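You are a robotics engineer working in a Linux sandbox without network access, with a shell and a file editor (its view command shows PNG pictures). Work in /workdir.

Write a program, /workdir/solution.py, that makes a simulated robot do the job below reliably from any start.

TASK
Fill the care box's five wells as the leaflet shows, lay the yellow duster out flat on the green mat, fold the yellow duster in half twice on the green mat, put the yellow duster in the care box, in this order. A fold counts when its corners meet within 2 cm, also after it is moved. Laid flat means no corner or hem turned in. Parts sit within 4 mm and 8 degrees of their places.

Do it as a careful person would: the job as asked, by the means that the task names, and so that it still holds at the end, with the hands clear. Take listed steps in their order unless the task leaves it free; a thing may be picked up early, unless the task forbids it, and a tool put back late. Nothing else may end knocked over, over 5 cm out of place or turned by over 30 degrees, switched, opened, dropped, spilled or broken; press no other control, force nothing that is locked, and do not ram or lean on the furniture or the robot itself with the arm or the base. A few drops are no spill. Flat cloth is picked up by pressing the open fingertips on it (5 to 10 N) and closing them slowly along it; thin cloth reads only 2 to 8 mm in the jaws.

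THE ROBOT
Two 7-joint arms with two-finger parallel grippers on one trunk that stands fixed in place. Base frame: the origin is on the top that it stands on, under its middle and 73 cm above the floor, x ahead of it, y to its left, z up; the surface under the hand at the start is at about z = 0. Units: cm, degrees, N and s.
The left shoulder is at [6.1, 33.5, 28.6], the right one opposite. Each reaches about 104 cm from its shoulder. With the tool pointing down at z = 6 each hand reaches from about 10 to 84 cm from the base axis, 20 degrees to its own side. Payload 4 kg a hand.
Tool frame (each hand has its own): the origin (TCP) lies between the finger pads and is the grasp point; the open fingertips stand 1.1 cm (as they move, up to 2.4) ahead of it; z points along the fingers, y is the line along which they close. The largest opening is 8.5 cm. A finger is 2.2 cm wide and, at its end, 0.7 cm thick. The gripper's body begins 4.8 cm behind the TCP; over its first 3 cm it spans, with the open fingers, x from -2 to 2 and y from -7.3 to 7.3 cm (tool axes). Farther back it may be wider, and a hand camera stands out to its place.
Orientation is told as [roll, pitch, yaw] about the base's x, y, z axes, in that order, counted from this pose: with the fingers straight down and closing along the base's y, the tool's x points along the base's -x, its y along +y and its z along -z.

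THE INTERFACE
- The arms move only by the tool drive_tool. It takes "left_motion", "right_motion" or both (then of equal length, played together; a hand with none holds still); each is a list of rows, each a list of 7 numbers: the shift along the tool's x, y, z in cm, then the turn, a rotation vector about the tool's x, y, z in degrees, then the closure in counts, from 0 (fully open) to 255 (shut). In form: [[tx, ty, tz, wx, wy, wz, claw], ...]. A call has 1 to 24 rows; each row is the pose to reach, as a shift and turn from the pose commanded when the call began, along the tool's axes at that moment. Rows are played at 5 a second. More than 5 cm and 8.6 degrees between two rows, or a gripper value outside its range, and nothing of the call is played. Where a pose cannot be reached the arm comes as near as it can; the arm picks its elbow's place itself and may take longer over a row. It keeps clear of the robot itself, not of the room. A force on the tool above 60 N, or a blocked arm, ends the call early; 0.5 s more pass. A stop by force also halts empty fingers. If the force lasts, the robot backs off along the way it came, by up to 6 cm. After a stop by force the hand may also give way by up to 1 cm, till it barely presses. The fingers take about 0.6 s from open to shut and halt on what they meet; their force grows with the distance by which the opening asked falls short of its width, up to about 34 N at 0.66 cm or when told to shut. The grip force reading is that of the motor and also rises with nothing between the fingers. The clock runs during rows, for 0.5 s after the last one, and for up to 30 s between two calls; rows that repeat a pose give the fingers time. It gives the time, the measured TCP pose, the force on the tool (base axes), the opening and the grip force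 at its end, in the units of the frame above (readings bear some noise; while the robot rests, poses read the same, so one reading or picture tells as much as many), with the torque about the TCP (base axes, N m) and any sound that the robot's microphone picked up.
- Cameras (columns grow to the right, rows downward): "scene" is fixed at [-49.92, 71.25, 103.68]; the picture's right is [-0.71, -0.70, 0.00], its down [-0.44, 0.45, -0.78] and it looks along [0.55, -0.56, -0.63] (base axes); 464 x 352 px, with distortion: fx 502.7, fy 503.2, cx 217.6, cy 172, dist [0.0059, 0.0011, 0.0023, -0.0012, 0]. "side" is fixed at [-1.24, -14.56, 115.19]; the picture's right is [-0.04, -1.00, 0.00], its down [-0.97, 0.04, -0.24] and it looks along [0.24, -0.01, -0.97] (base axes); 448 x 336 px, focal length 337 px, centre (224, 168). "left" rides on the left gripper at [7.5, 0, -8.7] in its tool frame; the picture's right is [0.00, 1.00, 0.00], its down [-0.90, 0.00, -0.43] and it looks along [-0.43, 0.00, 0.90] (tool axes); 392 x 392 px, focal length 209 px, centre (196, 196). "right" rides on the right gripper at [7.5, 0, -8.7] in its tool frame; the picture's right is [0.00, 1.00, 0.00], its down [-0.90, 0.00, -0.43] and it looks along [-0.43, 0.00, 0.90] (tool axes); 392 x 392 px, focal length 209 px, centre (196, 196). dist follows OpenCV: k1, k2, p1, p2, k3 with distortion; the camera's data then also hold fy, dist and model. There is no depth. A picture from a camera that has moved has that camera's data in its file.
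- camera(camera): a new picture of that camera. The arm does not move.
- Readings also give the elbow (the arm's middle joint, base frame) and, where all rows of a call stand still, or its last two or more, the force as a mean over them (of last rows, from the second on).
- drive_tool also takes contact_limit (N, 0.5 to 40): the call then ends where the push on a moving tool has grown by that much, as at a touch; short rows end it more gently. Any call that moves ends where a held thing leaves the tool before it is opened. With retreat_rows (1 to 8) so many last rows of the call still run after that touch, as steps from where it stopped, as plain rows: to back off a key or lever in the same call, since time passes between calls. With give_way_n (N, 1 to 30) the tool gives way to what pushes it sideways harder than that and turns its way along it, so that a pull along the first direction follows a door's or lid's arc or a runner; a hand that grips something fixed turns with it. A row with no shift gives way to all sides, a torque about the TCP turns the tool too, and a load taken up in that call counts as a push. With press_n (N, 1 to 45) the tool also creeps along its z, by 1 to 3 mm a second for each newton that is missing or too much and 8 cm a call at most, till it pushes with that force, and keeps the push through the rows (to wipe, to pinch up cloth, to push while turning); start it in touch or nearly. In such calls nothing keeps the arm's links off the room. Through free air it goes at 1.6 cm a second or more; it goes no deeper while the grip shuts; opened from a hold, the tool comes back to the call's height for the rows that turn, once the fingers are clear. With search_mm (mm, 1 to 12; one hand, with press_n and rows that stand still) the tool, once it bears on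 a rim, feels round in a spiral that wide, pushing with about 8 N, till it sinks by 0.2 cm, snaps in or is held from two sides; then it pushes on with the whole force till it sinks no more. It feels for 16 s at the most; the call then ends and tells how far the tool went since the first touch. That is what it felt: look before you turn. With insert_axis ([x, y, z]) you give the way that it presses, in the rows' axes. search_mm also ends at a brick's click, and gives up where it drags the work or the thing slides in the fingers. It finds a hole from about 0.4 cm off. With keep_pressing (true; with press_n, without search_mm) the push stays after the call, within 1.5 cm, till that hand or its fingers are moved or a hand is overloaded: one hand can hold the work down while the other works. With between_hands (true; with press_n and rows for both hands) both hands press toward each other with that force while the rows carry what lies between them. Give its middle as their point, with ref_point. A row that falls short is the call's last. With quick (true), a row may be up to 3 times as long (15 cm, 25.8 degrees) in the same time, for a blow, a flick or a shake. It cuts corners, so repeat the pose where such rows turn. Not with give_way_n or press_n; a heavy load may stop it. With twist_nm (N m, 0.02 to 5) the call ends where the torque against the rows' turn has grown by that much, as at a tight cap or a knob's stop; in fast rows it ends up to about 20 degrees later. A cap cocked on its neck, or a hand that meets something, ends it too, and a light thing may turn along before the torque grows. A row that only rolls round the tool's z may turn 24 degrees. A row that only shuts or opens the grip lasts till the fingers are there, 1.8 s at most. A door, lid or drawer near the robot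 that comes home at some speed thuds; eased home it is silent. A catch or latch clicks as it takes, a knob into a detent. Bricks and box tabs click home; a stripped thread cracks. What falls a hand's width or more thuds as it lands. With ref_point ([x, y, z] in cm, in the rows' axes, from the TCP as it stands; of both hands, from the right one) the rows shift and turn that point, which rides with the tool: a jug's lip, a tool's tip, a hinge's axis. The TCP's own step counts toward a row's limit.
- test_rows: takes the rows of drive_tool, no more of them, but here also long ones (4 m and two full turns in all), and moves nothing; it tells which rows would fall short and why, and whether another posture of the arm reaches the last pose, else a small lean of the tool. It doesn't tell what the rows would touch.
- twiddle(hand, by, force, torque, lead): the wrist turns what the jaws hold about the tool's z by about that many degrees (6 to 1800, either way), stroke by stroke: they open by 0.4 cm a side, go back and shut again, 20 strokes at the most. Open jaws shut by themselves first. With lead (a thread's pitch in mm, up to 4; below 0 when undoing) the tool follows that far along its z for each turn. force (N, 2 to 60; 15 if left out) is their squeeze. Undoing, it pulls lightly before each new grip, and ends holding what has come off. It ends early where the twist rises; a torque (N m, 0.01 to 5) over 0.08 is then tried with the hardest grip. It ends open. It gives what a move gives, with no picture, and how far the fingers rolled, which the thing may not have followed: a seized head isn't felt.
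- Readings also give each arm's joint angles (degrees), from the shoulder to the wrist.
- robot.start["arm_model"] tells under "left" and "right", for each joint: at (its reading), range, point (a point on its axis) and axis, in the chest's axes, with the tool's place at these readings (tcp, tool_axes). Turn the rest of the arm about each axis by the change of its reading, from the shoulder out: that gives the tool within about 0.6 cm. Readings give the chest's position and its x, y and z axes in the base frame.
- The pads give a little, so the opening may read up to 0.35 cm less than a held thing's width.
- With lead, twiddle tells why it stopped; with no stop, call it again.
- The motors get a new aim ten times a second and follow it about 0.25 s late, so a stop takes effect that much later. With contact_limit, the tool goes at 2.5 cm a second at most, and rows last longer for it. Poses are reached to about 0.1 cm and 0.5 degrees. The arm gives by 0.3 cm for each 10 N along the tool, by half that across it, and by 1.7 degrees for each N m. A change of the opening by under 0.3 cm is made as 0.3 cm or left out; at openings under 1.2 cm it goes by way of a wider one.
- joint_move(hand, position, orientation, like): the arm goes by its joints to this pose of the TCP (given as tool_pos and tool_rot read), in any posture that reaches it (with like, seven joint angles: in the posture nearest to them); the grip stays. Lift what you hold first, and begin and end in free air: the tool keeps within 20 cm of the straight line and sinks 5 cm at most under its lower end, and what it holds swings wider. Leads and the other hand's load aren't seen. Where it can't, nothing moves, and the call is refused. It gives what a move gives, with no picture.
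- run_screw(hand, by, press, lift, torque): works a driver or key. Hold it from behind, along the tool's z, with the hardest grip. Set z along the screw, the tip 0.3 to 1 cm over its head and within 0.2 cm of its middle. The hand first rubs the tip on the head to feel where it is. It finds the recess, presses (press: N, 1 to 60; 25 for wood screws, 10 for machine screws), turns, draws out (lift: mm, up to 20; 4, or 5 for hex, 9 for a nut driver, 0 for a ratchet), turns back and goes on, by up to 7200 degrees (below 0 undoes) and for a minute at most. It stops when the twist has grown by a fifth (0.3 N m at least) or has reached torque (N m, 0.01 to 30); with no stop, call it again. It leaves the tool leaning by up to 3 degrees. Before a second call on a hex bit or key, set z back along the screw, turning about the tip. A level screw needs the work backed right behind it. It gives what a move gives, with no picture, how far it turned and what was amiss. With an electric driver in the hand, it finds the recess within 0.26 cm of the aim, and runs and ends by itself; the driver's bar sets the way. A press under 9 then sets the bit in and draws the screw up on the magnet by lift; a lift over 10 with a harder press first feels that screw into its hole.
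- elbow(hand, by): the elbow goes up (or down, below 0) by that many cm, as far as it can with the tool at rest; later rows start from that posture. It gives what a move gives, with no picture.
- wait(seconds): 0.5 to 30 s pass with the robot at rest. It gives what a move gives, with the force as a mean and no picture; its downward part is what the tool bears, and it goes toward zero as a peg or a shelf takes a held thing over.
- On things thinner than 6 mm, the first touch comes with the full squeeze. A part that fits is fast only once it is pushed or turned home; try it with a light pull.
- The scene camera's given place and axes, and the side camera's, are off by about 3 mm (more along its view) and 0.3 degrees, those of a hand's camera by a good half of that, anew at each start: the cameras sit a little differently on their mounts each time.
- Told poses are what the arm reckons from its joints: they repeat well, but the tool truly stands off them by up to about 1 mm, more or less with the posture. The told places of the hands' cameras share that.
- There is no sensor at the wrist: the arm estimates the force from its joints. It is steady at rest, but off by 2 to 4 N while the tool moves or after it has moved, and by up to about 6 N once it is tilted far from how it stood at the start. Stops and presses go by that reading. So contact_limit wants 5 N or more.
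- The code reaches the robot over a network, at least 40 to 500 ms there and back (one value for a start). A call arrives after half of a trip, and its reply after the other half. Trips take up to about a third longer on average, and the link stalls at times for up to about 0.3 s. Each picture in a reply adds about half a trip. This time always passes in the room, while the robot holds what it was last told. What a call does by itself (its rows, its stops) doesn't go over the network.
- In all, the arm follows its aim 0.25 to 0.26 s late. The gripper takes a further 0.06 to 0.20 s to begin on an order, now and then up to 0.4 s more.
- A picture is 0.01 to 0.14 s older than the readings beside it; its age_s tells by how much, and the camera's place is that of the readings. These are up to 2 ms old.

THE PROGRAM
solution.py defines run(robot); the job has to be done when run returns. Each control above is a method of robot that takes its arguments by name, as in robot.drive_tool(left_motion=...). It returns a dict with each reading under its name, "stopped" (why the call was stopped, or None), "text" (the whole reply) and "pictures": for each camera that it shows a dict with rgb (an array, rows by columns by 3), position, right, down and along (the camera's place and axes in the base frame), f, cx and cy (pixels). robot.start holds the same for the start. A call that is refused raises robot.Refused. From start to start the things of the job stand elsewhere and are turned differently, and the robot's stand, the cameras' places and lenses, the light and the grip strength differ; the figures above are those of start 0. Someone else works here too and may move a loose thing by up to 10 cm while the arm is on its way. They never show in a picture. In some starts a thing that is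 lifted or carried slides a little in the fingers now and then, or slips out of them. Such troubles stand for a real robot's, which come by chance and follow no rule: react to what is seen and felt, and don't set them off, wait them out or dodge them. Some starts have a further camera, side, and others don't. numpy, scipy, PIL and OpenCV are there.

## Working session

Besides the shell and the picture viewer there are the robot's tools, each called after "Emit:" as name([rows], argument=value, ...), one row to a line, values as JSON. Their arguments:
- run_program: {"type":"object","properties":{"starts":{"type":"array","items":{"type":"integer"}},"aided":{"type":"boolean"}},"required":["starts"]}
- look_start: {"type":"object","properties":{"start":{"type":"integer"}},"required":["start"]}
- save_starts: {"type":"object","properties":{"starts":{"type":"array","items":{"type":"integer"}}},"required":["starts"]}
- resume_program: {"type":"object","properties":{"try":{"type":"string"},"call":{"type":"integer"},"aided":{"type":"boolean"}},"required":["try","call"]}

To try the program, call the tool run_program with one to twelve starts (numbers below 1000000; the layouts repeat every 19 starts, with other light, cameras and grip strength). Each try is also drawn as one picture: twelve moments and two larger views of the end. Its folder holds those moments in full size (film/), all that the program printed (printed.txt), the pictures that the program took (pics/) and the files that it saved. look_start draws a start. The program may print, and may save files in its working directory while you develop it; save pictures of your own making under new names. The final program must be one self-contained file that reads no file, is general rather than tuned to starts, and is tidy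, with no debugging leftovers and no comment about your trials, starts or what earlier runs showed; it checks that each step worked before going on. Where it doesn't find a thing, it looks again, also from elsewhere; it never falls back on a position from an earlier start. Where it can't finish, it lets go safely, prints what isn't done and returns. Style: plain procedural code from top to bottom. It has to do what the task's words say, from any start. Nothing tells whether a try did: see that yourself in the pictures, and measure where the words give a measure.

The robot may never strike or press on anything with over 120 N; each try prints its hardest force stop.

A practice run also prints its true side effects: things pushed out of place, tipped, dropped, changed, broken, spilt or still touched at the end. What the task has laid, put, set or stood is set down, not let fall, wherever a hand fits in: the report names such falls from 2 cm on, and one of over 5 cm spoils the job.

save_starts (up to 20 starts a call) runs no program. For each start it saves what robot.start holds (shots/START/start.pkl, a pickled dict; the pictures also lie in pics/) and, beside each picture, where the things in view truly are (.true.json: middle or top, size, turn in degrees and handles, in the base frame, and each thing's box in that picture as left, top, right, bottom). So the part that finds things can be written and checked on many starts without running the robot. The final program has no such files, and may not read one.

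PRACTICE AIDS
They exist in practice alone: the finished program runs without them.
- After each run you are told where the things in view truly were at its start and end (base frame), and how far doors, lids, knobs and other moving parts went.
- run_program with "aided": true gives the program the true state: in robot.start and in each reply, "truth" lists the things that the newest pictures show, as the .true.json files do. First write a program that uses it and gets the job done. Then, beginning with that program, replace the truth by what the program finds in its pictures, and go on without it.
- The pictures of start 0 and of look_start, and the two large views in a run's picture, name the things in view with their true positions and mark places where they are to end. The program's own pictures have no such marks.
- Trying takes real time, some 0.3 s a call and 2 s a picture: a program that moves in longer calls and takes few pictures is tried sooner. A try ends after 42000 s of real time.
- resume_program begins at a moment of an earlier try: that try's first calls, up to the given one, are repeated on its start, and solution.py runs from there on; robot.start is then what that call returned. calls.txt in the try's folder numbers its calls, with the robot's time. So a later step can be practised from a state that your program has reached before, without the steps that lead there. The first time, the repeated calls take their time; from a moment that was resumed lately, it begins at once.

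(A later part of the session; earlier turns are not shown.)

```bash
cd /workdir; cat s/motion.py s/debug.py
```

```text
"""Fills the care box's wells, spreads the duster, folds it twice and puts it in the box."""
import cv2
import numpy as np
from scipy import ndimage, optimize
from scipy.spatial.transform import Rotation as Rot

UP = np.array([0.0, 0.0, 1.0])
HANDS = ('left', 'right')
SHOULDER = {'left': np.array([6.0, 33.0, 28.6]), 'right': np.array([6.0, -33.0, 28.6])}
UPPER_ARM, FOREARM, WRIST = 42.1, 31.4, 30.95
TIP = 2.35                                  # fingertips ahead of the TCP, jaws half shut or less
EYE = np.array([7.5, 0.0, -8.7])            # hand camera in the tool frame
ZERO_POSE = np.diag([-1.0, 1.0, -1.0])
SHUT = 255

S = {}                                      # robot, newest readings, commanded poses, things found


class Failed(Exception):
    """A step could not be done."""


# ---------------------------------------------------------------- geometry

def unit(v):
    return np.asarray(v, float) / np.linalg.norm(v)


def wrap(angle):
    return (angle + 180) % 360 - 180


def heading(v):
    return float(np.degrees(np.arctan2(v[1], v[0])))


def way(angle):
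    return np.array([np.cos(np.radians(angle)), np.sin(np.radians(angle)), 0.0])


def at(p, z):
    return np.array([p[0], p[1], z], float)


def dist(a, b):
    return float(np.hypot(a[0] - b[0], a[1] - b[1]))


def turn(axis, angle):
    return Rot.from_rotvec(unit(axis) * angle, degrees=True).as_matrix()


def downward(yaw, tilt=0):
    """Tool axes with the camera on the side yaw, the fingers tilted toward that side about their closing line."""
    c, s = np.cos(np.radians(tilt)), np.sin(np.radians(tilt))
    return np.stack([c * way(yaw) + s * UP, way(yaw - 90), s * way(yaw) - c * UP], axis=1)


def lean_and_yaw(R):
    axis = np.cross(-UP, R[:, 2])
    size = np.linalg.norm(axis)
    lean = axis / size * np.arctan2(size, -R[2, 2]) if size > 1e-9 else axis
    return lean, heading(Rot.from_rotvec(-lean).apply(R[:, 0]))


def ring(centre, radius, z, count=16):
    a = np.linspace(0, 2 * np.pi, count, endpoint=False)
    return np.stack([centre[0] + radius * np.cos(a), centre[1] + radius * np.sin(a), np.full(count, float(z))], axis=1)


def frame(centre, yaw, length, width, z, step=1.0):
    """Points along the sides of a level rectangle, counterclockwise."""
    corners = [at(centre, z) + u * length / 2 * way(yaw) + v * width / 2 * way(yaw + 90)
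               for u, v in ((1, 1), (-1, 1), (-1, -1), (1, -1), (1, 1))]
    return np.vstack([np.linspace(a, b, int(np.ceil(dist(a, b) / step)), endpoint=False)
                      for a, b in zip(corners, corners[1:])])


# ---------------------------------------------------------------- the arms

def posture(hand, p, R):
    """Elbow-up joint angles for a pose, and the distance from shoulder to wrist."""
    w = p - WRIST * R[:, 2] - SHOULDER[hand]
    span = np.linalg.norm(w)
    a, b, d = UPPER_ARM, FOREARM, np.clip(span, 12, UPPER_ARM + FOREARM - 0.01)
    q1 = np.arctan2(w[1], w[0])
    q2 = np.arccos(w[2] / span) - np.arccos((a * a + d * d - b * b) / (2 * a * d))
    q4 = np.pi - np.arccos((a * a + b * b - d * d) / (2 * a * b))
    M = (turn(UP, np.degrees(q1)) @ turn([0, 1, 0], np.degrees(q2 + q4))).T @ R * [-1, -1, 1]
    q5, q6, q7 = np.arctan2(M[1, 2], M[0, 2]), np.arccos(np.clip(M[2, 2], -1, 1)), np.arctan2(M[2, 1], -M[2, 0])
    s = 1 if hand == 'left' else -1
    return np.degrees([-s * q1, q2, 0, q4, s * q5, q6, s * q7]), span


def slack(hand, p, R):
    """How far inside its comfortable range the arm is at a pose, in cm; below 0 when outside."""
    q, span = posture(hand, p, R)
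    return min(span - 27.5, 70.5 - span, (105 - q[5]) / 3, (150 - abs(q[6])) / 8, (150 - abs(q[4])) / 8)


def reading(hand, name):
    return S['last'][hand + '_' + name]


def measured(hand):
    R = Rot.from_euler('xyz', reading(hand, 'tool_rot'), degrees=True).as_matrix() @ ZERO_POSE
    return np.array(reading(hand, 'tool_pos'), float), R


def claw(gap):
    return float(np.interp(gap, [0, 4.17, 5.24, 8.52], [229, 126.5, 100, 0]))


def begin(robot):
    S.update(robot=robot, last=robot.start)
    if 'clock' not in robot.start: S['last'] = robot.wait(seconds=0.5)  #D
    S['aim'] = {hand: measured(hand) for hand in HANDS}
    S['claw'] = {hand: claw(reading(hand, 'finger_gap')) for hand in HANDS}


def rows_for(hand, path):
    p0, R0 = S['aim'][hand]
    return [[*map(float, R0.T @ (p - p0)), *map(float, Rot.from_matrix(R0.T @ R).as_rotvec(degrees=True)), float(c)]
            for p, R, c in path]


def play(paths, **options):
    """Plays rows, given for each hand as (position, axes, closure). Returns whether all were reached."""
    count = max(len(path) for path in paths.values())
    reached = True
    for k in range(0, count, 24):
        part = {hand: (path + path[-1:] * (count - len(path)))[k:k + 24] for hand, path in paths.items()}
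        reply = S['last'] = S['robot'].drive_tool(**{h + '_motion': rows_for(h, part[h]) for h in part}, **options)
        S['calls'] += 1  #D
        for hand, path in part.items():
            p, R, S['claw'][hand] = path[-1]
            here, axes = measured(hand)
            if 'press_n' in options and not reply['stopped']:
                p, R = here + 0.03 * options['press_n'] * axes[:, 2], axes
            elif reply['stopped'] or np.linalg.norm(here - p) > 0.7:
                log('SHORT', hand, p, here, np.round(reading(hand, 'joint angles')), reply['stopped'], said(reply))  #D
                p, R, reached = here, axes, False
            S['aim'][hand] = (p, R)
        if reply['stopped']:
            break
    return reached


def move(ways, step=4.5, hold=0, **options):
    """Moves the hands together through waypoints (position, axes[, closure])."""
    count = max(len(w) for w in ways.values())
    points = {hand: [(*S['aim'][hand], S['claw'][hand])] for hand in ways}
    for hand, w in ways.items():
        for goal in w + w[-1:] * (count - len(w)):
            points[hand].append((goal[0], goal[1], goal[2] if len(goal) > 2 else points[hand][-1][2]))
    spins = {h: [Rot.from_matrix(a[1].T @ b[1]).as_rotvec() for a, b in zip(P, P[1:])] for h, P in points.items()}
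    costs = [max(max(np.linalg.norm(P[i + 1][0] - P[i][0]) / step, np.degrees(np.linalg.norm(spins[h][i])) / 8, 1e-3)
                 for h, P in points.items()) for i in range(count)]
    ends = np.concatenate([[0], np.cumsum(costs)])
    paths = {hand: [] for hand in ways}
    for t in np.linspace(0, ends[-1], int(np.ceil(ends[-1])) + 1)[1:]:
        i = min(np.searchsorted(ends, t) - 1, count - 1)
        f = (t - ends[i]) / costs[i]
        for hand, P in points.items():
            R = P[i][1] @ Rot.from_rotvec(spins[hand][i] * f).as_matrix()
            paths[hand].append((P[i][0] + f * (P[i + 1][0] - P[i][0]), R, P[i + 1][2]))
    return play({hand: path + path[-1:] * hold for hand, path in paths.items()}, **options)


def stay(hands, closures, rises=None, **options):
    """Works the jaws on the spot, or straight above it."""
    rises = [0] * len(closures) if rises is None else rises
    return play({h: [(S['aim'][h][0] + z * UP, S['aim'][h][1], c) for c, z in zip(closures, rises)] for h in hands},
                **options)


def route(hand, start, goal, count=8):
    """Waypoints on which the wrist swings round the shoulder and the last joint keeps off its stop."""
    ends = []
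    for p, R in (start, goal):
        w = p - WRIST * R[:, 2] - SHOULDER[hand]
        lean, yaw = lean_and_yaw(R)
        ends.append([np.hypot(w[0], w[1]), heading(w), p[2], wrap(yaw - heading(w)), *turn(UP, -heading(w)) @ lean])
    poses = []
    for radius, bearing, z, yaw, *lean in np.linspace(*ends, count + 1)[1:]:
        R = turn(UP, bearing) @ Rot.from_rotvec(lean).as_matrix() @ downward(yaw)
        poses.append((at(SHOULDER[hand] + radius * way(bearing) + WRIST * R[:, 2], z), R))
    return poses


def raised(pose, z):
    return at(pose[0], max(pose[0][2], z)), pose[1]


def repose(hand, pose):
    """Goes to a pose by the joints, ending elbow-up. Returns whether the arm did."""
    p, R = pose
    angles = Rot.from_matrix(R @ ZERO_POSE).as_euler('xyz', degrees=True)
    try:
        S['last'] = S['robot'].joint_move(hand=hand, position=p.tolist(), orientation=angles.tolist(),
                                          like=posture(hand, p, R)[0].tolist())
    except S['robot'].Refused as e:
        log('REFUSED', hand, p, e)  #D
        return False
    S['calls'] += 1  #D
    S['aim'][hand] = measured(hand)
    return np.linalg.norm(S['aim'][hand][0] - p) < 1.5


def askew(hand):
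    """How far the joints have wandered from the elbow-up posture, in degrees."""
    return np.abs(posture(hand, *measured(hand))[0] - reading(hand, 'joint angles')).max()


def travel(goals, height=16, gap=8.52):
    """Takes empty hands to poses through free air, no lower than height on the way."""
    ways = {}
    for hand, goal in goals.items():
        start = raised(S['aim'][hand], height)
        ways[hand] = [start] + [(*w, claw(gap)) for w in route(hand, start, raised(goal, height))] + [goal]
    return move(ways)


def eye_pose(hand, eye, yaw, tilt=0):
    """The pose that puts a hand's camera at eye, or as near below it as the arm reaches."""
    for drop in range(0, 30, 2):
        for more in (0, 6, 12, 18, 24):
            R = downward(yaw, tilt + more)
            z = eye[2] - drop
            p = at(eye, z) - way(yaw) * z * np.tan(np.radians(more)) - R @ EYE
            if slack(hand, p, R) >= 0:
                return p, R
    return None


def picture(camera, tag=None):
    reply = S['robot'].camera(camera=camera)
    keep(reply, camera, tag)  #D
    return reply['pictures'][camera]


import pickle, time
np.set_printoptions(precision=2, suppress=True, linewidth=200)
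T0 = time.time(); S.update(calls=0, n=0, truth={})
def log(*a):
    with open('log.txt', 'a') as f:
        print('[%5.1f|%4.0f|%d]' % (S['last']['clock'], time.time() - T0, S['calls']), *a, file=f)
def said(r):
    return [l for l in r['text'].split('\n') if not l.startswith(('left', 'right', 'chest', 'clock'))]
def keep(r, cam, tag):
    S['calls'] += 1; S['n'] += 1
    for t in r.get('truth') or []: S['truth'][t['name'] + (' top' if 'top' in t else '')] = t
    pickle.dump({'pic': r['pictures'][cam], 'truth': r.get('truth'), 'read': {k: v for k, v in S['last'].items() if k not in ('pictures', 'truth', 'text')}}, open('p%02d_%s.pkl' % (S['n'], tag or cam), 'wb'))
def show(h, tag=''):
    r = S['last']
    log(tag, h, r[h + '_tool_pos'], 'F', r[h + '_wrist_force'], 'gap', r[h + '_finger_gap'], 'gf', r[h + '_grip_force'], 'q', np.round(r[h + '_joint angles']).astype(int))
def shows(hands, tag=''):
    for h in hands: show(h, tag)
def true(name):
    for t in S['last'].get('truth') or []: S['truth'][t['name'] + (' top' if 'top' in t else '')] = t
    return S['truth'].get(name)
def du(tag=''):
    t = true('yellow duster')
    if t: log(tag, 'duster', t['own_corners'], t['top_z'], t['lies_open'])
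```

```bash
cd /workdir; cat s/vision.py s/places.py s/models.py
```

```text
# ---------------------------------------------------------------- seeing

def project(pic, points):
    d = np.asarray(points, float) - pic['position']
    depth = np.maximum(d @ pic['along'], 0.5)
    return np.stack([pic['cx'] + pic['f'] * (d @ pic['right']) / depth,
                     pic['cy'] + pic['f'] * (d @ pic['down']) / depth], axis=-1)


def sample(image, uv):
    """Values of an image at a table of picture positions; 0 outside."""
    uv = (uv - 0.5).astype(np.float32)
    return cv2.remap(image, uv[..., 0], uv[..., 1], cv2.INTER_LINEAR)


def blur(image, sigma):
    return cv2.GaussianBlur(image, (0, 0), sigma)


def between(x, low, high, soft):
    return np.clip(np.minimum(x - low, high - x) / soft + 0.5, 0, 1)


def cover(pic, points):
    """The part of a picture that a convex thing with these points covers."""
    mask = np.zeros(pic['rgb'].shape[:2], np.uint8)
    cv2.fillConvexPoly(mask, cv2.convexHull(project(pic, points).astype(np.int32)), 1)
    return mask > 0


def corners_of(low, high):
    return np.array([[x, y, z] for x in (low[0], high[0]) for y in (low[1], high[1]) for z in (low[2], high[2])])


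def study(pic, pose, gap):
    """Adds to a hand camera's picture how much each pixel looks like each material, and where the hand hides the view."""
    rgb = pic['rgb'].astype(np.float32)
    pic['tone'] = tone = np.log(blur(rgb, 0.7) + 8)
    red, blue, light = tone[..., 0] - tone[..., 1], tone[..., 2] - tone[..., 1], tone[..., 1]
    shade = np.clip(70 * np.log(rgb[..., 1] + 8) - 140, 0, 255).astype(np.uint8)
    speckle = blur(cv2.medianBlur(cv2.absdiff(shade, cv2.medianBlur(shade, 7)), 5).astype(np.float32), 1)
    tan = between(blur(red + blue, 1), -0.3, 0.075, 0.06) * between(blur(red - blue, 1), 0.12, 0.8, 0.1)
    gold = between(red, -0.08, 0.47, 0.08) * between(blue, -3, -0.38, 0.12)
    pic['maps'] = dict(
        sage=between(red, -0.3, -0.06, 0.06) * between(blue, -0.2, 0.09, 0.06),
        blue=between(blue, 0.11, 0.6, 0.08) * between(red, -0.4, 0.04, 0.06),
        gold=np.maximum(gold, 0.62 * between(rgb[..., :2].min(axis=2), 238, 300, 16)),
        amber=between(red, 0.42, 1.5, 0.08) * between(blue, -3, -0.42, 0.15),
        white=between(red + blue, -0.16, 0.05, 0.06) * between(red - blue, -0.08, 0.28, 0.08) * between(light, 4.5, 9, 0.4),
        black=between(red, -0.1, 0.1, 0.06) * between(blue, -0.08, 0.16, 0.06) * between(light, 0, 4.9, 0.5),
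        cork=tan * between(speckle, 2.6, 99, 1.6) * between(blur(light, 1.5), 4.1, 9, 0.3),
        wood=tan * between(light, 4.7, 9, 0.3),
        green=between(red, -1, -0.25, 0.1) * between(blue, -0.4, 0.05, 0.06))
    tip = np.interp(gap, [4, 8.5], [TIP, 1.1])
    hidden = np.zeros(light.shape, bool)
    for s in (1, -1):
        for low, high in (((-1.2, s * gap / 2, tip - 3.8), (1.2, s * (gap / 2 + 0.9), tip + 0.1)),
                          ((-2, s * (gap / 2 + 0.2), -6), (1.7, s * 7.5, tip - 3.6)), ((-3, 0, -7), (2.2, s * 7.5, -4.8))):
            hidden |= cover(pic, corners_of(low, high) @ pose[1].T + pose[0])
    pic['open'] = (~hidden).astype(np.float32)
    return pic


def climb(score, start, steps, rounds=5):
    """Pattern search for the best of score, which rates a whole table of guesses at once."""
    best, steps = np.array(start, float), np.array(steps, float)
    free = np.flatnonzero(steps)
    moves = np.zeros((3 ** len(free), len(best)))
    moves[:, free] = np.array(list(np.ndindex(*[3] * len(free)))) - 1
    moves = moves[np.argsort(np.abs(moves).sum(axis=1), kind='stable')]
    moves = moves[np.abs(moves).sum(axis=1) <= 2]
    for _ in range(rounds):
        for _ in range(8):
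            values = score(best + moves * steps)
            k = int(np.argmax(values))
            best = best + moves[k] * steps
            if k == 0:
                break
        steps = steps / 2
    return best, float(values[k])


# ---------------------------------------------------------------- finding the mat and the box

MAT_SIDE, MAT_TOP = 42.0, 0.2
BOX_LENGTH, BOX_WIDTH, BOX_RIM, BOX_WALL = 28.0, 25.0, 3.6, 0.8
WELL_TOP, WELL_ROW = 3.0, -10.11            # height of the wells' mouths; their row, from the box's middle
WELLS = ((9.2, 1.9), (4.0, 2.5), (-1.2, 1.8), (-5.7, 1.8))     # place along the row, radius
SLOT = (-9.8, 4.7, 2.6)                  # place along the row, length, width
ORIGIN = np.zeros(3)


def placed(points, poses):
    """Points of a level thing for each pose (x, y, yaw[, rise])."""
    c, s = np.cos(np.radians(poses[:, 2:3])), np.sin(np.radians(poses[:, 2:3]))
    x, y, z = points.T
    return np.stack([poses[:, :1] + c * x - s * y, poses[:, 1:2] + s * x + c * y, z + poses[:, 3:].sum(1, keepdims=True)], -1)


def grid(xs, ys, z):
    return np.array([[x, y, z] for x in xs for y in ys], float)


def search_table(pics, material, inside, outside):
    """The pose (x, y, yaw) at which the points inside show the material and those outside do not, and how well."""
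    points = np.vstack([inside, outside])
    signs = np.concatenate([np.full(len(inside), 1 / len(inside)), np.full(len(outside), -1 / len(outside))]) / 2
    votes = [blur((2 * pic['maps'][material] - 1) * pic['open'], 1.5) for pic in pics]

    def score(poses):
        world = placed(points, poses)
        return np.clip(sum(sample(v, project(pic, world)) for pic, v in zip(pics, votes)), -1, 1) @ signs

    poses = np.array([[x, y, a] for x in range(16, 66, 3) for y in range(-60, 62, 3) for a in range(-36, 37, 12)], float)
    return max((climb(score, pose, [1.5, 1.5, 4], 4) for pose in poses[np.argsort(-score(poses))[:4]]), key=lambda r: r[1])


def fit_edges(pic, loops, pose, step, hidden=None):
    """Shifts a level thing (x, y, yaw, rise) till its loops lie on edges of the picture. Returns it and the contrast."""
    middles = np.vstack([(loop + np.roll(loop, -1, 0)) / 2 for loop, weight in loops])
    across = np.vstack([np.cross(np.roll(loop, -1, 0) - loop, UP) for loop, weight in loops])
    across /= np.linalg.norm(across, axis=1, keepdims=True)
    weights = np.concatenate([np.full(len(loop), weight) for loop, weight in loops])
    free = pic['open'] if hidden is None else pic['open'] * ~hidden
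    free = cv2.erode(free, np.ones((7, 7)), borderValue=0)
    pose = np.array(pose, float)
    weights = weights * sample(free, project(pic, placed(middles, pose[None])))[0]
    pixel = np.linalg.norm(at(pose, 0) - pic['position']) / pic['f']
    for reach in (step, step / 2, 0):
        tone = blur(pic['tone'], max(0.6 * reach / pixel, 0.3))
        gap = max(reach, pixel) * across

        def score(poses):
            a, b = (sample(tone, project(pic, placed(middles + s * gap, poses))) for s in (1, -1))
            return np.sqrt(np.linalg.norm(a - b, axis=2) + 0.03) @ weights / max(weights.sum(), 1)

        size = max(reach / 2, 0.06)
        pose, contrast = climb(score, pose, [size, size, 3 * size, size * (reach == 0)], 3)
    return pose, contrast


def closer(pics, loops, pose, step):
    """The middle and yaw of a thing found at about pose, from its edges in the picture that shows it best."""
    pic = min(pics, key=lambda pic: np.linalg.norm(project(pic, at(pose, 0)) - [pic['cx'], 0.6 * pic['cy']]))
    pose = fit_edges(pic, loops, [*pose, 0], step)[0]
    return at(pose, 0), float(pose[2])


def find_mat(pics):
    inside = np.vstack([frame(ORIGIN, 0, side, side, MAT_TOP, 4) for side in (MAT_SIDE - 3, MAT_SIDE / 2)])
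    pose, fit = search_table(pics, 'green', inside, frame(ORIGIN, 0, MAT_SIDE + 3, MAT_SIDE + 3, MAT_TOP, 4))
    return closer(pics, [(frame(ORIGIN, 0, MAT_SIDE, MAT_SIDE, MAT_TOP), 1)], pose, 0.8) if fit > 0.55 else None


def floor_under(points):
    """Height of what lies under points: the table, the mat, the box's floor or its insert."""
    z = np.zeros(len(points))
    for (centre, yaw), low, high, top in ((S['mat'], (-21, -21), (21, 21), MAT_TOP), (S['box'], (-14, -12.5), (14, 12.5), BOX_WALL),
                                          (S['box'], (-14, -12.5), (-7, 12.5), WELL_TOP)):
        local = (points[:, :2] - centre[:2]) @ turn(UP, yaw)[:2, :2]
        z[((local > low) & (local < high)).all(axis=1)] = top
    return z


def box_loops(filled=()):
    loops = [(frame(ORIGIN, 0, BOX_LENGTH - d, BOX_WIDTH - d, BOX_RIM, 0.5), 0.5) for d in (0, 2 * BOX_WALL)]
    mouths = [ring([WELL_ROW, along], radius, WELL_TOP, 32) for along, radius in WELLS]
    mouths.append(frame([WELL_ROW, SLOT[0]], 0, *SLOT[1:], WELL_TOP, 0.4))
    return loops + [(mouth, 1.0) for k, mouth in enumerate(mouths) if k not in filled]


def find_box(pics):
    inside = np.vstack([grid(range(-5, 13, 4), range(-10, 11, 4), 1.5),
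                        frame(ORIGIN, 0, BOX_LENGTH - BOX_WALL, BOX_WIDTH - BOX_WALL, BOX_RIM, 4)])
    outside = np.vstack([grid((-11.5, -8.5), range(-10, 11, 2), WELL_TOP),
                         frame(ORIGIN, 0, BOX_LENGTH + 4, BOX_WIDTH + 4, 2, 3)])
    pose, fit = search_table(pics, 'wood', inside, outside)
    return closer(pics, box_loops(), pose, 0.5) if fit > 0.4 else None


# ---------------------------------------------------------------- finding the parts

def pot(colour):
    bands = [(0, 0, 'white'), (1.7, 0, 'white'), (1.7, 0.4, colour), (1.7, 0.8, 'white'), (1.7, 3.3, colour),
             (1.7, 4.0, 'white'), (1.7, 4.5, colour), (1.7, 5.6, colour), (0, 5.6, None)]
    return dict(size=(3.4, 3.4, 5.6), grip=5.6, colour=colour, profile=bands)


# For each part: its size, the height of the TCP on it when gripped, its telling colour and,
# if round, its profile as (radius, height, material from there on).
PARTS = {
    'jar': dict(size=(4.8, 4.8, 4.8), grip=5.4, colour='gold', profile=[
        (0, 0, 'gold'), (2.4, 0, 'gold'), (2.4, 0.7, 'white'), (2.4, 2.4, 'gold'), (2.4, 4.8, 'gold'), (0, 4.8, None)]),
    'bottle': dict(size=(3.6, 3.6, 10.6), grip=6.8, colour='amber', profile=[
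        (0, 0, 'amber'), (1.8, 0, 'amber'), (1.8, 1.8, 'white'), (1.8, 5.3, 'amber'), (1.8, 6.6, 'amber'),
        (0.95, 8.9, 'black'), (1.0, 10.6, 'black'), (0, 10.6, None)]),
    'green pot': pot('sage'),
    'blue pot': pot('blue'),
    'cork': dict(size=(4.5, 2.4, 7.0), grip=7.0, colour='cork', profile=None),
}


def skin(name, step):
    """Patches of a part's surface about its middle: places, normals scaled by area, materials."""
    size, profile = np.array(PARTS[name]['size']), PARTS[name]['profile']
    places, normals, materials = [], [], []
    if profile is None:
        for axis in range(3):
            counts = np.where(np.arange(3) == axis, 1, np.ceil(size / step)).astype(int)
            for s in (1, -1):
                for cell in np.ndindex(*counts):
                    out = s * np.eye(3)[axis]
                    places.append(((np.array(cell) + 0.5) / counts - 0.5 + out / 2) * size)
                    normals.append(out * np.prod(size / counts) / size[axis])
                    materials.append('cork')
    for (r0, z0, material), (r1, z1, _) in zip(profile or [], (profile or [])[1:]):
        count = int(np.ceil(np.hypot(r1 - r0, z1 - z0) / step))
        for f in (np.arange(count) + 0.5) / count:
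            r = r0 + f * (r1 - r0)
            for out in ring([0, 0], 1, 0, around := int(np.ceil(2 * np.pi * r / step))):
                places.append(r * out + (z0 + f * (z1 - z0) - size[2] / 2) * UP)
                normals.append(((z1 - z0) * out - (r1 - r0) * UP) * 2 * np.pi * r / around / count)
                materials.append(material)
    return np.array(places), np.array(normals), np.array(materials)


SKINS = {(name, step): skin(name, step) for name in PARTS for step in (0.8, 0.35)}


def likeness(name, pics, middles, axes, step):
    """For each guessed pose of a part: the area that looks right less the area that does not, and the area in view."""
    places, normals, materials = SKINS[name, step]
    points = middles[:, None] + np.einsum('nij,kj->nki', axes, places)
    facing = np.einsum('nij,kj->nki', axes, normals)
    gain, seen = np.zeros(len(middles)), np.zeros(len(middles))
    for pic in pics:
        ray = pic['position'] - points
        uv = project(pic, points)
        area = np.maximum((ray * facing).sum(axis=2), 0) / np.linalg.norm(ray, axis=2) * sample(pic['open'], uv)
        for material in set(materials):
            here = materials == material
            weight = area[:, here] * (1 if material == PARTS[name]['colour'] else 0.4)
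            gain += (weight * (2 * sample(pic['maps'][material], uv[:, here]) - 1)).sum(axis=1)
            seen += weight.sum(axis=1)
    return gain, seen


def part_axes(poses):
    """Axes of a part for each pose (x, y, z, heading, tilt, spin); its top points along the heading as it tilts."""
    return Rot.from_euler('ZYZ', np.atleast_2d(poses)[:, 3:], degrees=True).as_matrix()


def resting(name, poses):
    """The poses with their heights set so that the part touches what is under it."""
    size, up = np.array(PARTS[name]['size']), np.abs(part_axes(poses)[:, 2])
    if PARTS[name]['profile']:
        up = np.stack([np.hypot(up[:, 0], up[:, 1]), 0 * up[:, 0], up[:, 2]], axis=1)
    return np.column_stack([poses[:, :2], floor_under(poses) + up @ size / 2, poses[:, 3:]])


def rate(name, pics, poses, step=0.35):
    return likeness(name, pics, poses[:, :3], part_axes(poses), step)


def find_part(name, pics, near=None, radius=14):
    """A part's pose as it stands or lies, and the share of its looks that agree; None if it is not in the pictures."""
    places = grid(np.arange(-4, S['box'][0][0] + 15), np.arange(-64, 46), 0)
    if near is not None:
        places = places[np.hypot(*(places - near[:3])[:, :2].T) < radius]
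    places[:, 2] = floor_under(places) + 3
    hint = sum(sample(blur(pic['maps'][PARTS[name]['colour']] * pic['open'], 3), project(pic, places[None]))[0] for pic in pics)
    places = places[np.argsort(-hint)[:min(150, int((hint > 0.08).sum()))]]
    if not len(places):
        return None
    if name == 'cork':
        kinds = [[(a, tilt, spin) for a in range(0, 180, 20)] for tilt, spin in ((0, 0), (90, 0), (90, 90))]
    else:
        kinds = [[(0, 0, 0)], [(a, 90, 0) for a in range(0, 360, 30)], [(0, 180, 0)]]
    found = []
    for kind in kinds:
        poses = resting(name, np.array([[*p, *angles] for p in places for angles in kind]))
        pose = poses[np.argmax(rate(name, pics, poses, 0.8)[0])]
        pose, gain = climb(lambda guesses: rate(name, pics, resting(name, guesses))[0], pose,
                           [0.5, 0.5, 0, 8 * (len(kind) > 1), 0, 0], 4)
        found.append((gain * (1 if pose[4] == 0 else 0.88), resting(name, pose[None])))
    pose = max(found, key=lambda f: f[0])[1]
    gain, seen = rate(name, pics, pose)
    return (pose[0], gain[0] / seen[0]) if gain[0] > 2.5 else None
```

```bash
cd /workdir; cat s/parts.py s/x1.py dev/t2.py dev/t3.py dev/data.py dev/mock.py
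```

```text
# ---------------------------------------------------------------- the parts and their wells

MAT_TOP = 0.2
BOX_LENGTH, BOX_WIDTH, BOX_RIM, BOX_FLOOR = 28.0, 25.0, 3.6, 0.8
WELL_TOP, WELL_ROW = 2.8, -10.15            # height of the wells' mouths; their row, from the box's middle
WELLS = ((9.2, 1.88), (3.95, 2.48), (-1.28, 1.78), (-5.85, 1.78))      # place along the row, radius
SLOT = (-10.05, 4.66, 2.56)                 # place along the row, length, width

# For each part: its widths, its height and the height of the TCP on it when gripped.
PARTS = {
    'jar': dict(size=(4.8, 4.8), height=4.8, grip=5.3),
    'bottle': dict(size=(3.6, 3.6), height=10.6, grip=6.8),
    'green pot': dict(size=(3.4, 3.4), height=5.6, grip=5.6),
    'blue pot': dict(size=(3.4, 3.4), height=5.6, grip=5.6),
    'cork': dict(size=(4.5, 2.4), height=7.0, grip=7.0),
}


def body_points(name, foot, yaw):
    """Points on the outside of a standing part."""
    part = PARTS[name]
    levels = foot[2] + np.linspace(0, part['height'], 6)
    if name == 'cork':
        return np.vstack([frame(foot, yaw, *part['size'], z, 0.8) for z in levels])
    return np.vstack([ring(foot, part['size'][0] / 2, z) for z in levels])


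def obstacles(but):
    """Points on what a hand must keep off: the robot's feet and mast, the box and the other parts."""
    points = [ring([0, 0], 4.8, z) for z in (2, 5)] + [frame([-2.5, 0], 0, 17.5, 5, z) for z in (8, 11)]
    points += [ring([-0.3 * z, 0], 2.5, 10 + z, 8) for z in range(0, 50, 3)]
    points += [ring(s, 6.0, z, 24) for s in SHOULDER.values() for z in range(2, 36, 2)]
    centre, yaw = S['box']
    points += [frame(centre, yaw, BOX_LENGTH - d, BOX_WIDTH - d, BOX_RIM, 0.5) for d in (0, 1.6)]
    points += [body_points(name, *place) for name, place in S['parts'].items() if name != but]
    return np.vstack(points)


def clearance(p, R, gap, points):
    """Least distance from the points to the fingers, the gripper, its camera and the wrist."""
    q = (points[np.linalg.norm(points - p + 12 * R[:, 2], axis=1) < 26] - p) @ R
    q[:, 1] = np.abs(q[:, 1])
    tip = np.interp(gap, [4, 8.5], [TIP, 1.1])
    boxes = np.array([[-1.1, gap / 2, tip - 3.8, 1.1, gap / 2 + 0.75, tip], [-1.4, gap / 2, -4.8, 1.4, gap / 2 + 2.6, tip - 3.4],
                      [-2, 0, -9, 2, 7.3, -4.8], [-4.2, 0, -WRIST, 4.2, 4.6, -7.8], [0, 0, -14, 10.5, 3, -7.2]])
    outside = np.maximum(boxes[:, None, :3] - q, q - boxes[:, None, 3:])
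    apart = np.linalg.norm(np.maximum(outside, 0), axis=2) + np.minimum(outside.max(axis=2), 0)
    return float(np.min(apart - [[0], [0.2], [0.5], [1], [1]], initial=5))


def hand_cost(hand, p, R, gap, points, need):
    """What speaks against going straight down to a pose, or None if the hand cannot."""
    reach = min(slack(hand, p + z * UP, R) for z in (0, 12))
    if reach < 0:
        return None
    room = min(clearance(p + z * UP, R, gap, points) for z in (0, 3, 9))
    if room < need:
        return None
    return 4 * max(0, 3 - reach) + 15 * max(0, need + 1 - room) + 0.04 * abs(posture(hand, p, R)[0][6])


def ways_to_hold(hand, name, foot, part_yaw, tilt, play_room, points, need):
    """Poses (cost, position, yaw, side) of a hand on a part, cheapest first; side tells which width it spans."""
    part = PARTS[name]
    p = foot + UP * (part['grip'] + 1.1 * abs(np.sin(np.radians(tilt))) - TIP * (1 - np.cos(np.radians(tilt))))
    found = []
    for k in range(4 if name == 'cork' else 24):
        yaw, side = (part_yaw + 90 * k, 1 - k % 2) if name == 'cork' else (15 * k, 0)
        cost = hand_cost(hand, p, downward(yaw, tilt), min(8.5, part['size'][side] + play_room), points, need)
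        if cost is not None:
            found.append((cost, p, yaw, side))
    return sorted(found, key=lambda f: f[0])


def plan_transfer(name, goal, goal_yaw, refused=()):
    """The best way for one hand to take a part and set it down at goal, or None."""
    points = obstacles(name)
    best = None
    for tilt in (0, 10, -10, 20, -20, 30, -30, 40, -40):
        base = 0.5 * abs(tilt) + 0.3 * max(0, -tilt)
        for hand in HANDS:
            if (hand, tilt) in refused or best and base >= best['cost']:
                continue
            puts = ways_to_hold(hand, name, goal, goal_yaw, tilt, 0.9, points, 0.15)
            takes = ways_to_hold(hand, name, *S['parts'][name], tilt, 2.4, points, 0.5) if puts else []
            for take in takes[:4]:
                for put in [w for w in puts if w[3] == take[3]][:1]:
                    cost = base + take[0] + put[0] + 4 * (name == 'cork' and take[3] == 0)
                    if best is None or cost < best['cost']:
                        best = dict(cost=cost, hand=hand, tilt=tilt, goal=goal, width=PARTS[name]['size'][take[3]],
                                    take=(take[1], downward(take[2], tilt)), put=(put[1], downward(put[2], tilt)))
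    return best


def plan_step(name, goal, refused=()):
    """Straight into the well where one grip does for both ends, else to a free spot on the mat first."""
    yaw = S['box'][1]
    direct = plan_transfer(name, goal, yaw, refused)
    if direct and direct['cost'] < 28:
        return direct
    place, best = S['parts'][name], direct
    spot = at(S['mat'][0], MAT_TOP) - 6 * way(yaw) - 13 * way(yaw + 90)
    for spot_yaw in (0, 45, 90, 135) if name == 'cork' else (0,):
        first = plan_transfer(name, spot, spot_yaw, refused)
        S['parts'][name] = (spot, spot_yaw)
        second = first and plan_transfer(name, goal, yaw)
        S['parts'][name] = place
        if second and (best is None or first['cost'] + second['cost'] + 10 < best['cost']):
            best = dict(first, cost=first['cost'] + second['cost'] + 10)
    return best


def well_place(index):
    centre, yaw = S['box']
    along = WELLS[index][0] if index < len(WELLS) else SLOT[0]
    return at(centre, BOX_FLOOR) + WELL_ROW * way(yaw) + along * way(yaw + 90)


NAMES = {'jar': 'beeswax jar', 'bottle': 'oak oil bottle', 'green pot': 'green touch-up pot', 'blue pot': 'blue touch-up pot', 'cork': 'cork block'}
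def true_part(name):
    t = true(NAMES[name])
    return at(t['centre'], t['foot_top_z'][0]), t['yaw'] + 90
def rest(hand):
    s = 1 if hand == 'left' else -1
    return np.array([36, s * 48, 30.0]), downward(s * 20)
def testrows(hand, poses):
    try:
        r = S['robot'].test_rows(**{hand + '_motion': rows_for(hand, [(*p, 0) for p in poses])}); S['calls'] += 1
        log('TEST', [k for k in r if not k.startswith(('left', 'right'))], r['text'][:600])
    except S['robot'].Refused as e: log('TEST refused', e)
def carry_height(hand, name, take, put):
    points = obstacles(name); foot, yaw = S['parts'][name]
    own = (body_points(name, foot, yaw)[:16] - take[0]) @ take[1]
    for rise in np.arange(4.5, 16, 1.5):
        z = take[0][2] + rise
        path = route(hand, raised(take, z), raised(put, z), 24)
        ok = all(clearance(p, R, 4, points) > 1 for p, R in path[:-1])
        for p, R in path:
            low = own @ R.T + p; mid = low.mean(0)
            near = points[(np.hypot(*(points - mid)[:, :2].T) < 4.2) & (points[:, 2] < 12)]
            ok = ok and not (near[:, 2] > low[:, 2].min() - 1).any()
        if ok: break
    return z
def fill(name, index):
    goal = well_place(index)
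    plan = plan_step(name, goal)
    if plan is None: log('NO PLAN', name); return
    hand = plan['hand']; other = HANDS[hand == 'left']
    log('PLAN', name, hand, 'cost %.1f tilt %d width %.1f' % (plan['cost'], plan['tilt'], plan['width']), plan['take'][0], round(lean_and_yaw(plan['take'][1])[1]), plan['put'][0], round(lean_and_yaw(plan['put'][1])[1]))
    if np.linalg.norm(S['aim'][other][0] - rest(other)[0]) > 3: travel({other: rest(other)})
    if askew(hand) > 60: show(hand, 'ASKEW')
    top = PARTS[name]['height'] + 4.5
    testrows(hand, route(hand, raised(S['aim'][hand], 16), raised(plan['take'], 16)) + [plan['take']])
    for k in range(3):
        travel({hand: raised(plan['take'], top)}, 14)
        picture(hand, 'over_' + name[:3]); show(hand, 'over')
        was = S['parts'][name]
        S['parts'].update({n: true_part(n) for n in PARTS})
        if dist(was[0], S['parts'][name][0]) < 0.3: break
        log('MOVED', name, was, S['parts'][name])
        return fill(name, index)
    gap = plan['width'] + 2.4
    move({hand: [(*S['aim'][hand], claw(gap)), plan['take']]}, step=2.5)
    stay([hand], [claw(plan['width'] + 0.8), SHUT, SHUT]); show(hand, 'gripped'); log(true(NAMES[name]))
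    z = carry_height(hand, name, plan['take'], plan['put'])
    above = plan['put'][0][2] + WELL_TOP - BOX_FLOOR + 0.5
    move({hand: [raised(plan['take'], z)] + route(hand, raised(plan['take'], z), raised(plan['put'], z)) + [raised(plan['put'], above)]}, step=3.5, hold=1)
    show(hand, 'above z %.1f' % z); picture(hand, 'held_' + name[:3]); log(true(NAMES[name]), goal)
    if reading(hand, 'finger_gap') < plan['width'] - 0.6: log('LOST'); picture('scene', 'lost'); return
    if plan['goal'] is not goal:
        move({hand: [(plan['put'][0] + 0.5 * UP, plan['put'][1])]})
        move({hand: [(plan['put'][0] - 0.3 * UP, plan['put'][1])]}, step=0.2, contact_limit=5); show(hand, 'staged')
        g = claw(gap); stay([hand], [g] * 7, [0, 0, 0, 1.5, 4, 7, 10]); picture(hand, 'staged')
        S['parts'][name] = true_part(name)
        return fill(name, index)
    err = 0.12 * way(S['n'] * 77) * (index % 3)
    move({hand: [(S['aim'][hand][0] + err, plan['put'][1])]})
    stay([hand], [SHUT] * 4, press_n=10, search_mm=5, insert_axis=(S['aim'][hand][1].T @ -UP).tolist())
    show(hand, 'in err %s' % err); log(said(S['last']), 'want', plan['put'][0]); log(true(NAMES[name]))
    S['aim'][hand] = measured(hand)
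    g = claw(plan['width'] + 0.9)
    stay([hand], [SHUT, g, g, g, g, g, g], [0, 0, 0, 1.5, 4, 7, 10])
    picture(hand, 'set_' + name[:3]); log('SET', true(NAMES[name]), goal)
    S['parts'][name] = true_part(name)
def run(robot):
    begin(robot)
    move({h: [(np.array([36, S['aim'][h][0][1], 40.0]), S['aim'][h][1])] for h in HANDS})
    for h in HANDS: picture(h, 'first')
    S['box'] = (at(true('care box')['centre'], 0), 0.0)
    box = S['box'][0]; S['mat'] = (at(true('green mat top')['top'], 0), 0.0)
    R = downward(180, -15)
    move({'right': [(box + [2, -14, 28] - R @ EYE, R)]}); show('right', 'leaflet'); picture('right', 'leaflet')
    move({'right': [(np.array([36, box[1] - 14, 38]), downward(180))]})
    for h, y in (('right', -25), ('left', 15)):
        repose(h, eye_pose(h, np.array([31, y, 46]), 0)); picture(h, 'survey')
    picture('scene'); picture('side')
    S['parts'] = {n: true_part(n) for n in PARTS}
    for h in HANDS:
        other = HANDS[h == 'left']
        yaw = -70 if h == 'left' else 30
        pose = eye_pose(h, well_place(2) + 21 * UP + 4 * way(yaw), yaw)
        if pose:
            travel({h: pose, other: rest(other)}); picture(h, 'wells')
    for name, index in (('jar', 1), ('bottle', 0), ('green pot', 2), ('blue pot', 3), ('cork', 4)):
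        fill(name, index)
    travel({'left': rest('left'), 'right': eye_pose('right', well_place(2) + [3, 0, 32], 0)}); picture('right', 'filled')
import sys; sys.path.insert(0,'dev')
for f in ('motion','vision','places','models'): exec(open(f's/{f}.py').read())
from data import load,NAMES,mont
def prep(f,pic,rd):
    h='left' if np.linalg.norm(pic['position']-rd['left_tool_pos'])<13 else 'right'
    S['last']=rd
    return study(pic,measured(h),rd[h+'_finger_gap'])
def false(pic):
    M=pic['maps']; col=dict(sage=(120,255,160),blue=(60,90,255),gold=(255,220,0),amber=(255,90,0),white=(200,200,200),black=(90,0,120),cork=(150,100,60),wood=(60,30,60),green=(0,70,0))
    im=sum(M[k][...,None]*np.array(c) for k,c in col.items())*(.3+.7*pic['open'][...,None])
    return np.clip(im,0,255).astype(np.uint8)
exec(open('dev/t2.py').read())
import time,glob
np.set_printoptions(precision=2,suppress=True,linewidth=200)
def err(name,r,T):
    t=T.get(NAMES[name])
    if r is None: return 'None' + ('!' if t else '')
    if t is None: return 'FALSE %s %.2f'%(r[0],r[1])
    e=r[0][:3]-t['centre']
    return '%s t%d/%d %.2f'%(e[:2],r[0][4],t['tilt'],r[1])+(' a%.0f'%((r[0][3]-t['yaw'])%180-90) if name=='cork' else '')
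if __name__=='__main__':
  for d in sorted(glob.glob(sys.argv[1])):
    L=list(load(d+'/p0[12]*')); pics=[prep(f,p,rd) for f,p,T,rd in L]; T={**L[0][2],**L[1][2]}
    S['mat']=find_mat(pics); S['box']=find_box(pics)
    L=list(load(d+'/p*survey*')); pics=[prep(f,p,rd) for f,p,T,rd in L]; T={**T,**L[0][2],**L[1][2]}
    t0=time.time()
    print(d[9:],(S['mat'][0]-T['green mat top']['top'])[:2],' | '.join(err(n,find_part(n,pics),T) for n in PARTS),'%.1fs'%(time.time()-t0))
    o=[]
    for f,p,T,rd in load(d+'/p*over*'):
        n=[k for k in PARTS if k[:3]==f[-7:-4]][0]
        if NAMES[n] in T: o.append(n[:3]+' '+err(n,find_part(n,[prep(f,p,rd)],np.array(T[NAMES[n]]['centre'])),T))
    print('      ',' | '.join(o))
import glob,pickle,sys,json,numpy as np,cv2
sys.path.insert(0,'/workdir/dev')
from mont import mont
NAMES = {'jar': 'beeswax jar', 'bottle': 'oak oil bottle', 'green pot': 'green touch-up pot', 'blue pot': 'blue touch-up pot', 'cork': 'cork block'}
def load(g):
    for f in sorted(f for x in g.split('+') for f in glob.glob(x)):
        D=pickle.load(open(f,'rb'))
        T={t['name']+(' top' if 'top' in t else ''):t for t in D['truth'] or []}
        yield f,D['pic'],T,D['read']
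def project(pic, P):
    d = np.asarray(P, float) - pic['position']
    z = np.maximum(d @ pic['along'], 1e-3)
    return np.stack([pic['cx'] + pic['f'] * (d @ pic['right']) / z, pic['cy'] + pic['f'] * (d @ pic['down']) / z], -1)
"""kinematic stand-in: follows rows exactly, draws a fixed polygon as the duster"""
import sys, os, pickle, json, runpy, numpy as np, cv2
from scipy.spatial.transform import Rotation as Rot
R0=np.diag([-1.,1,-1])
class Refused(Exception): pass
class Mock:
    Refused=Refused
    def __init__(s,n):
        s.start=pickle.load(open(f'/workdir/shots/{n}/start.pkl','rb'))
        T={}
        for c in s.start['pictures']:
            for t in json.load(open(f'/workdir/shots/{n}/pics/000_{c}.true.json'))['things']: T[t['name']+str('top' in t)]=t
        s.truth=s.start['truth']=list(T.values()); s.T=T; s.held=None
        s.pose={h:(np.array(s.start[h+'_tool_pos']),Rot.from_euler('xyz',s.start[h+'_tool_rot'],degrees=True).as_matrix()@R0) for h in('left','right')}
        s.t=0; s.gap={'left':8.5,'right':8.5}; s.npic=0
    def reply(s):
        r=dict(s.start,clock=s.t,pictures={},stopped=None)
        for h,(p,R) in s.pose.items():
            r[h+'_tool_pos']=p.round(2).tolist(); r[h+'_tool_rot']=Rot.from_matrix(R@R0).as_euler('xyz',degrees=True).tolist(); r[h+'_finger_gap']=s.gap[h]
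        return r
    def drive_tool(s,left_motion=None,right_motion=None,**kw):
        for h,m in(('left',left_motion),('right',right_motion)):
            if m is None: continue
            m=np.array(m); assert 1<=len(m)<=24 and m[:,6].min()>=0 and m[:,6].max()<=255
            p,R=s.pose[h]; prev=np.zeros(7); k=3 if kw.get('quick') else 1
            for row in m:
                assert np.linalg.norm(row[:3]-prev[:3])<=5*k,(h,row,prev)
                assert np.degrees((Rot.from_rotvec(prev[3:6],degrees=True).inv()*Rot.from_rotvec(row[3:6],degrees=True)).magnitude())<=8.6*k,(h,row,prev)
                prev=row
                RR=R@Rot.from_rotvec(row[3:6],degrees=True).as_matrix(); pp=p+R@row[:3]
                d=np.linalg.norm(pp-30.95*RR[:,2]-[6,33 if h=='left' else -33,28.6])
                if not 25.5<d<72.5: print('reach',h,pp.round(1),round(d,1),'t',s.t)
            s.pose[h]=(pp,RR); s.gap[h]=max(0.3,8.5*(1-row[6]/229)); n=len(m)
            if row[6]>250 and s.held is None:
                for t in s.truth:
                    if 'foot_top_z' in t and np.linalg.norm(pp[:2]-t['centre'][:2])<1.5: s.held=t
            if row[6]<220: s.held=None
            if s.held: s.held['centre']=[*pp[:2],s.held['centre'][2]]; s.gap[h]=4.7
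        s.t+=n*.2+.9
        return s.reply()
    def joint_move(s,hand,position,orientation,like=None):
        s.pose[hand]=(np.array(position),Rot.from_euler('xyz',orientation,degrees=True).as_matrix()@R0); s.t+=8
        return s.reply()
    def test_rows(s,**kw): return dict(text='')
    def wait(s,seconds): s.t+=seconds; return s.reply()
    def camera(s,camera):
        s.t+=.5; s.npic+=1
        if camera not in s.pose: return dict(pictures={camera:s.start['pictures'][camera]},truth=s.truth)
        p,R=s.pose[camera]
        pic=dict(position=p+R@[7.5,0,-8.7],right=R[:,1],down=R@[-.903,0,-.429],along=R@[-.429,0,.903],f=209.4,cx=196.,cy=196.)
        im=np.zeros((392,392,3),np.uint8); im[:]=(110,85,80)
        m=np.array(s.T['green matTrue']['top'])
        def draw(P,col):
            d=P-pic['position']; z=d@pic['along']
            uv=np.stack([196+209.4*(d@pic['right'])/z,196+209.4*(d@pic['down'])/z],1)-.5
            if z.min()>1: cv2.fillPoly(im,[(uv*16).astype(np.int32)],col,cv2.LINE_AA,4)
        sq=np.array([[1,1,0],[1,-1,0],[-1,-1,0],[-1,1,0.]])
        draw(m+21*sq,(70,125,100)); draw(m+s.shape(s)(sq) if hasattr(s,'shape') else m+15.6*sq@Rot.from_euler('z',.1).as_matrix(),(215,175,40))
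        pic['rgb']=im
        return dict(pictures={camera:pic},truth=s.truth,stopped=None)
if __name__=='__main__':
    os.makedirs('/tmp/mock',exist_ok=True); os.chdir('/tmp/mock')
    for n in map(int,sys.argv[1:]):
        if os.path.exists('log.txt'): os.remove('log.txt')
        r=Mock(n); runpy.run_path('/workdir/solution.py')['run'](r); print(n,'done',r.t)
        os.system('grep -E "NO |SHORT" log.txt')
```

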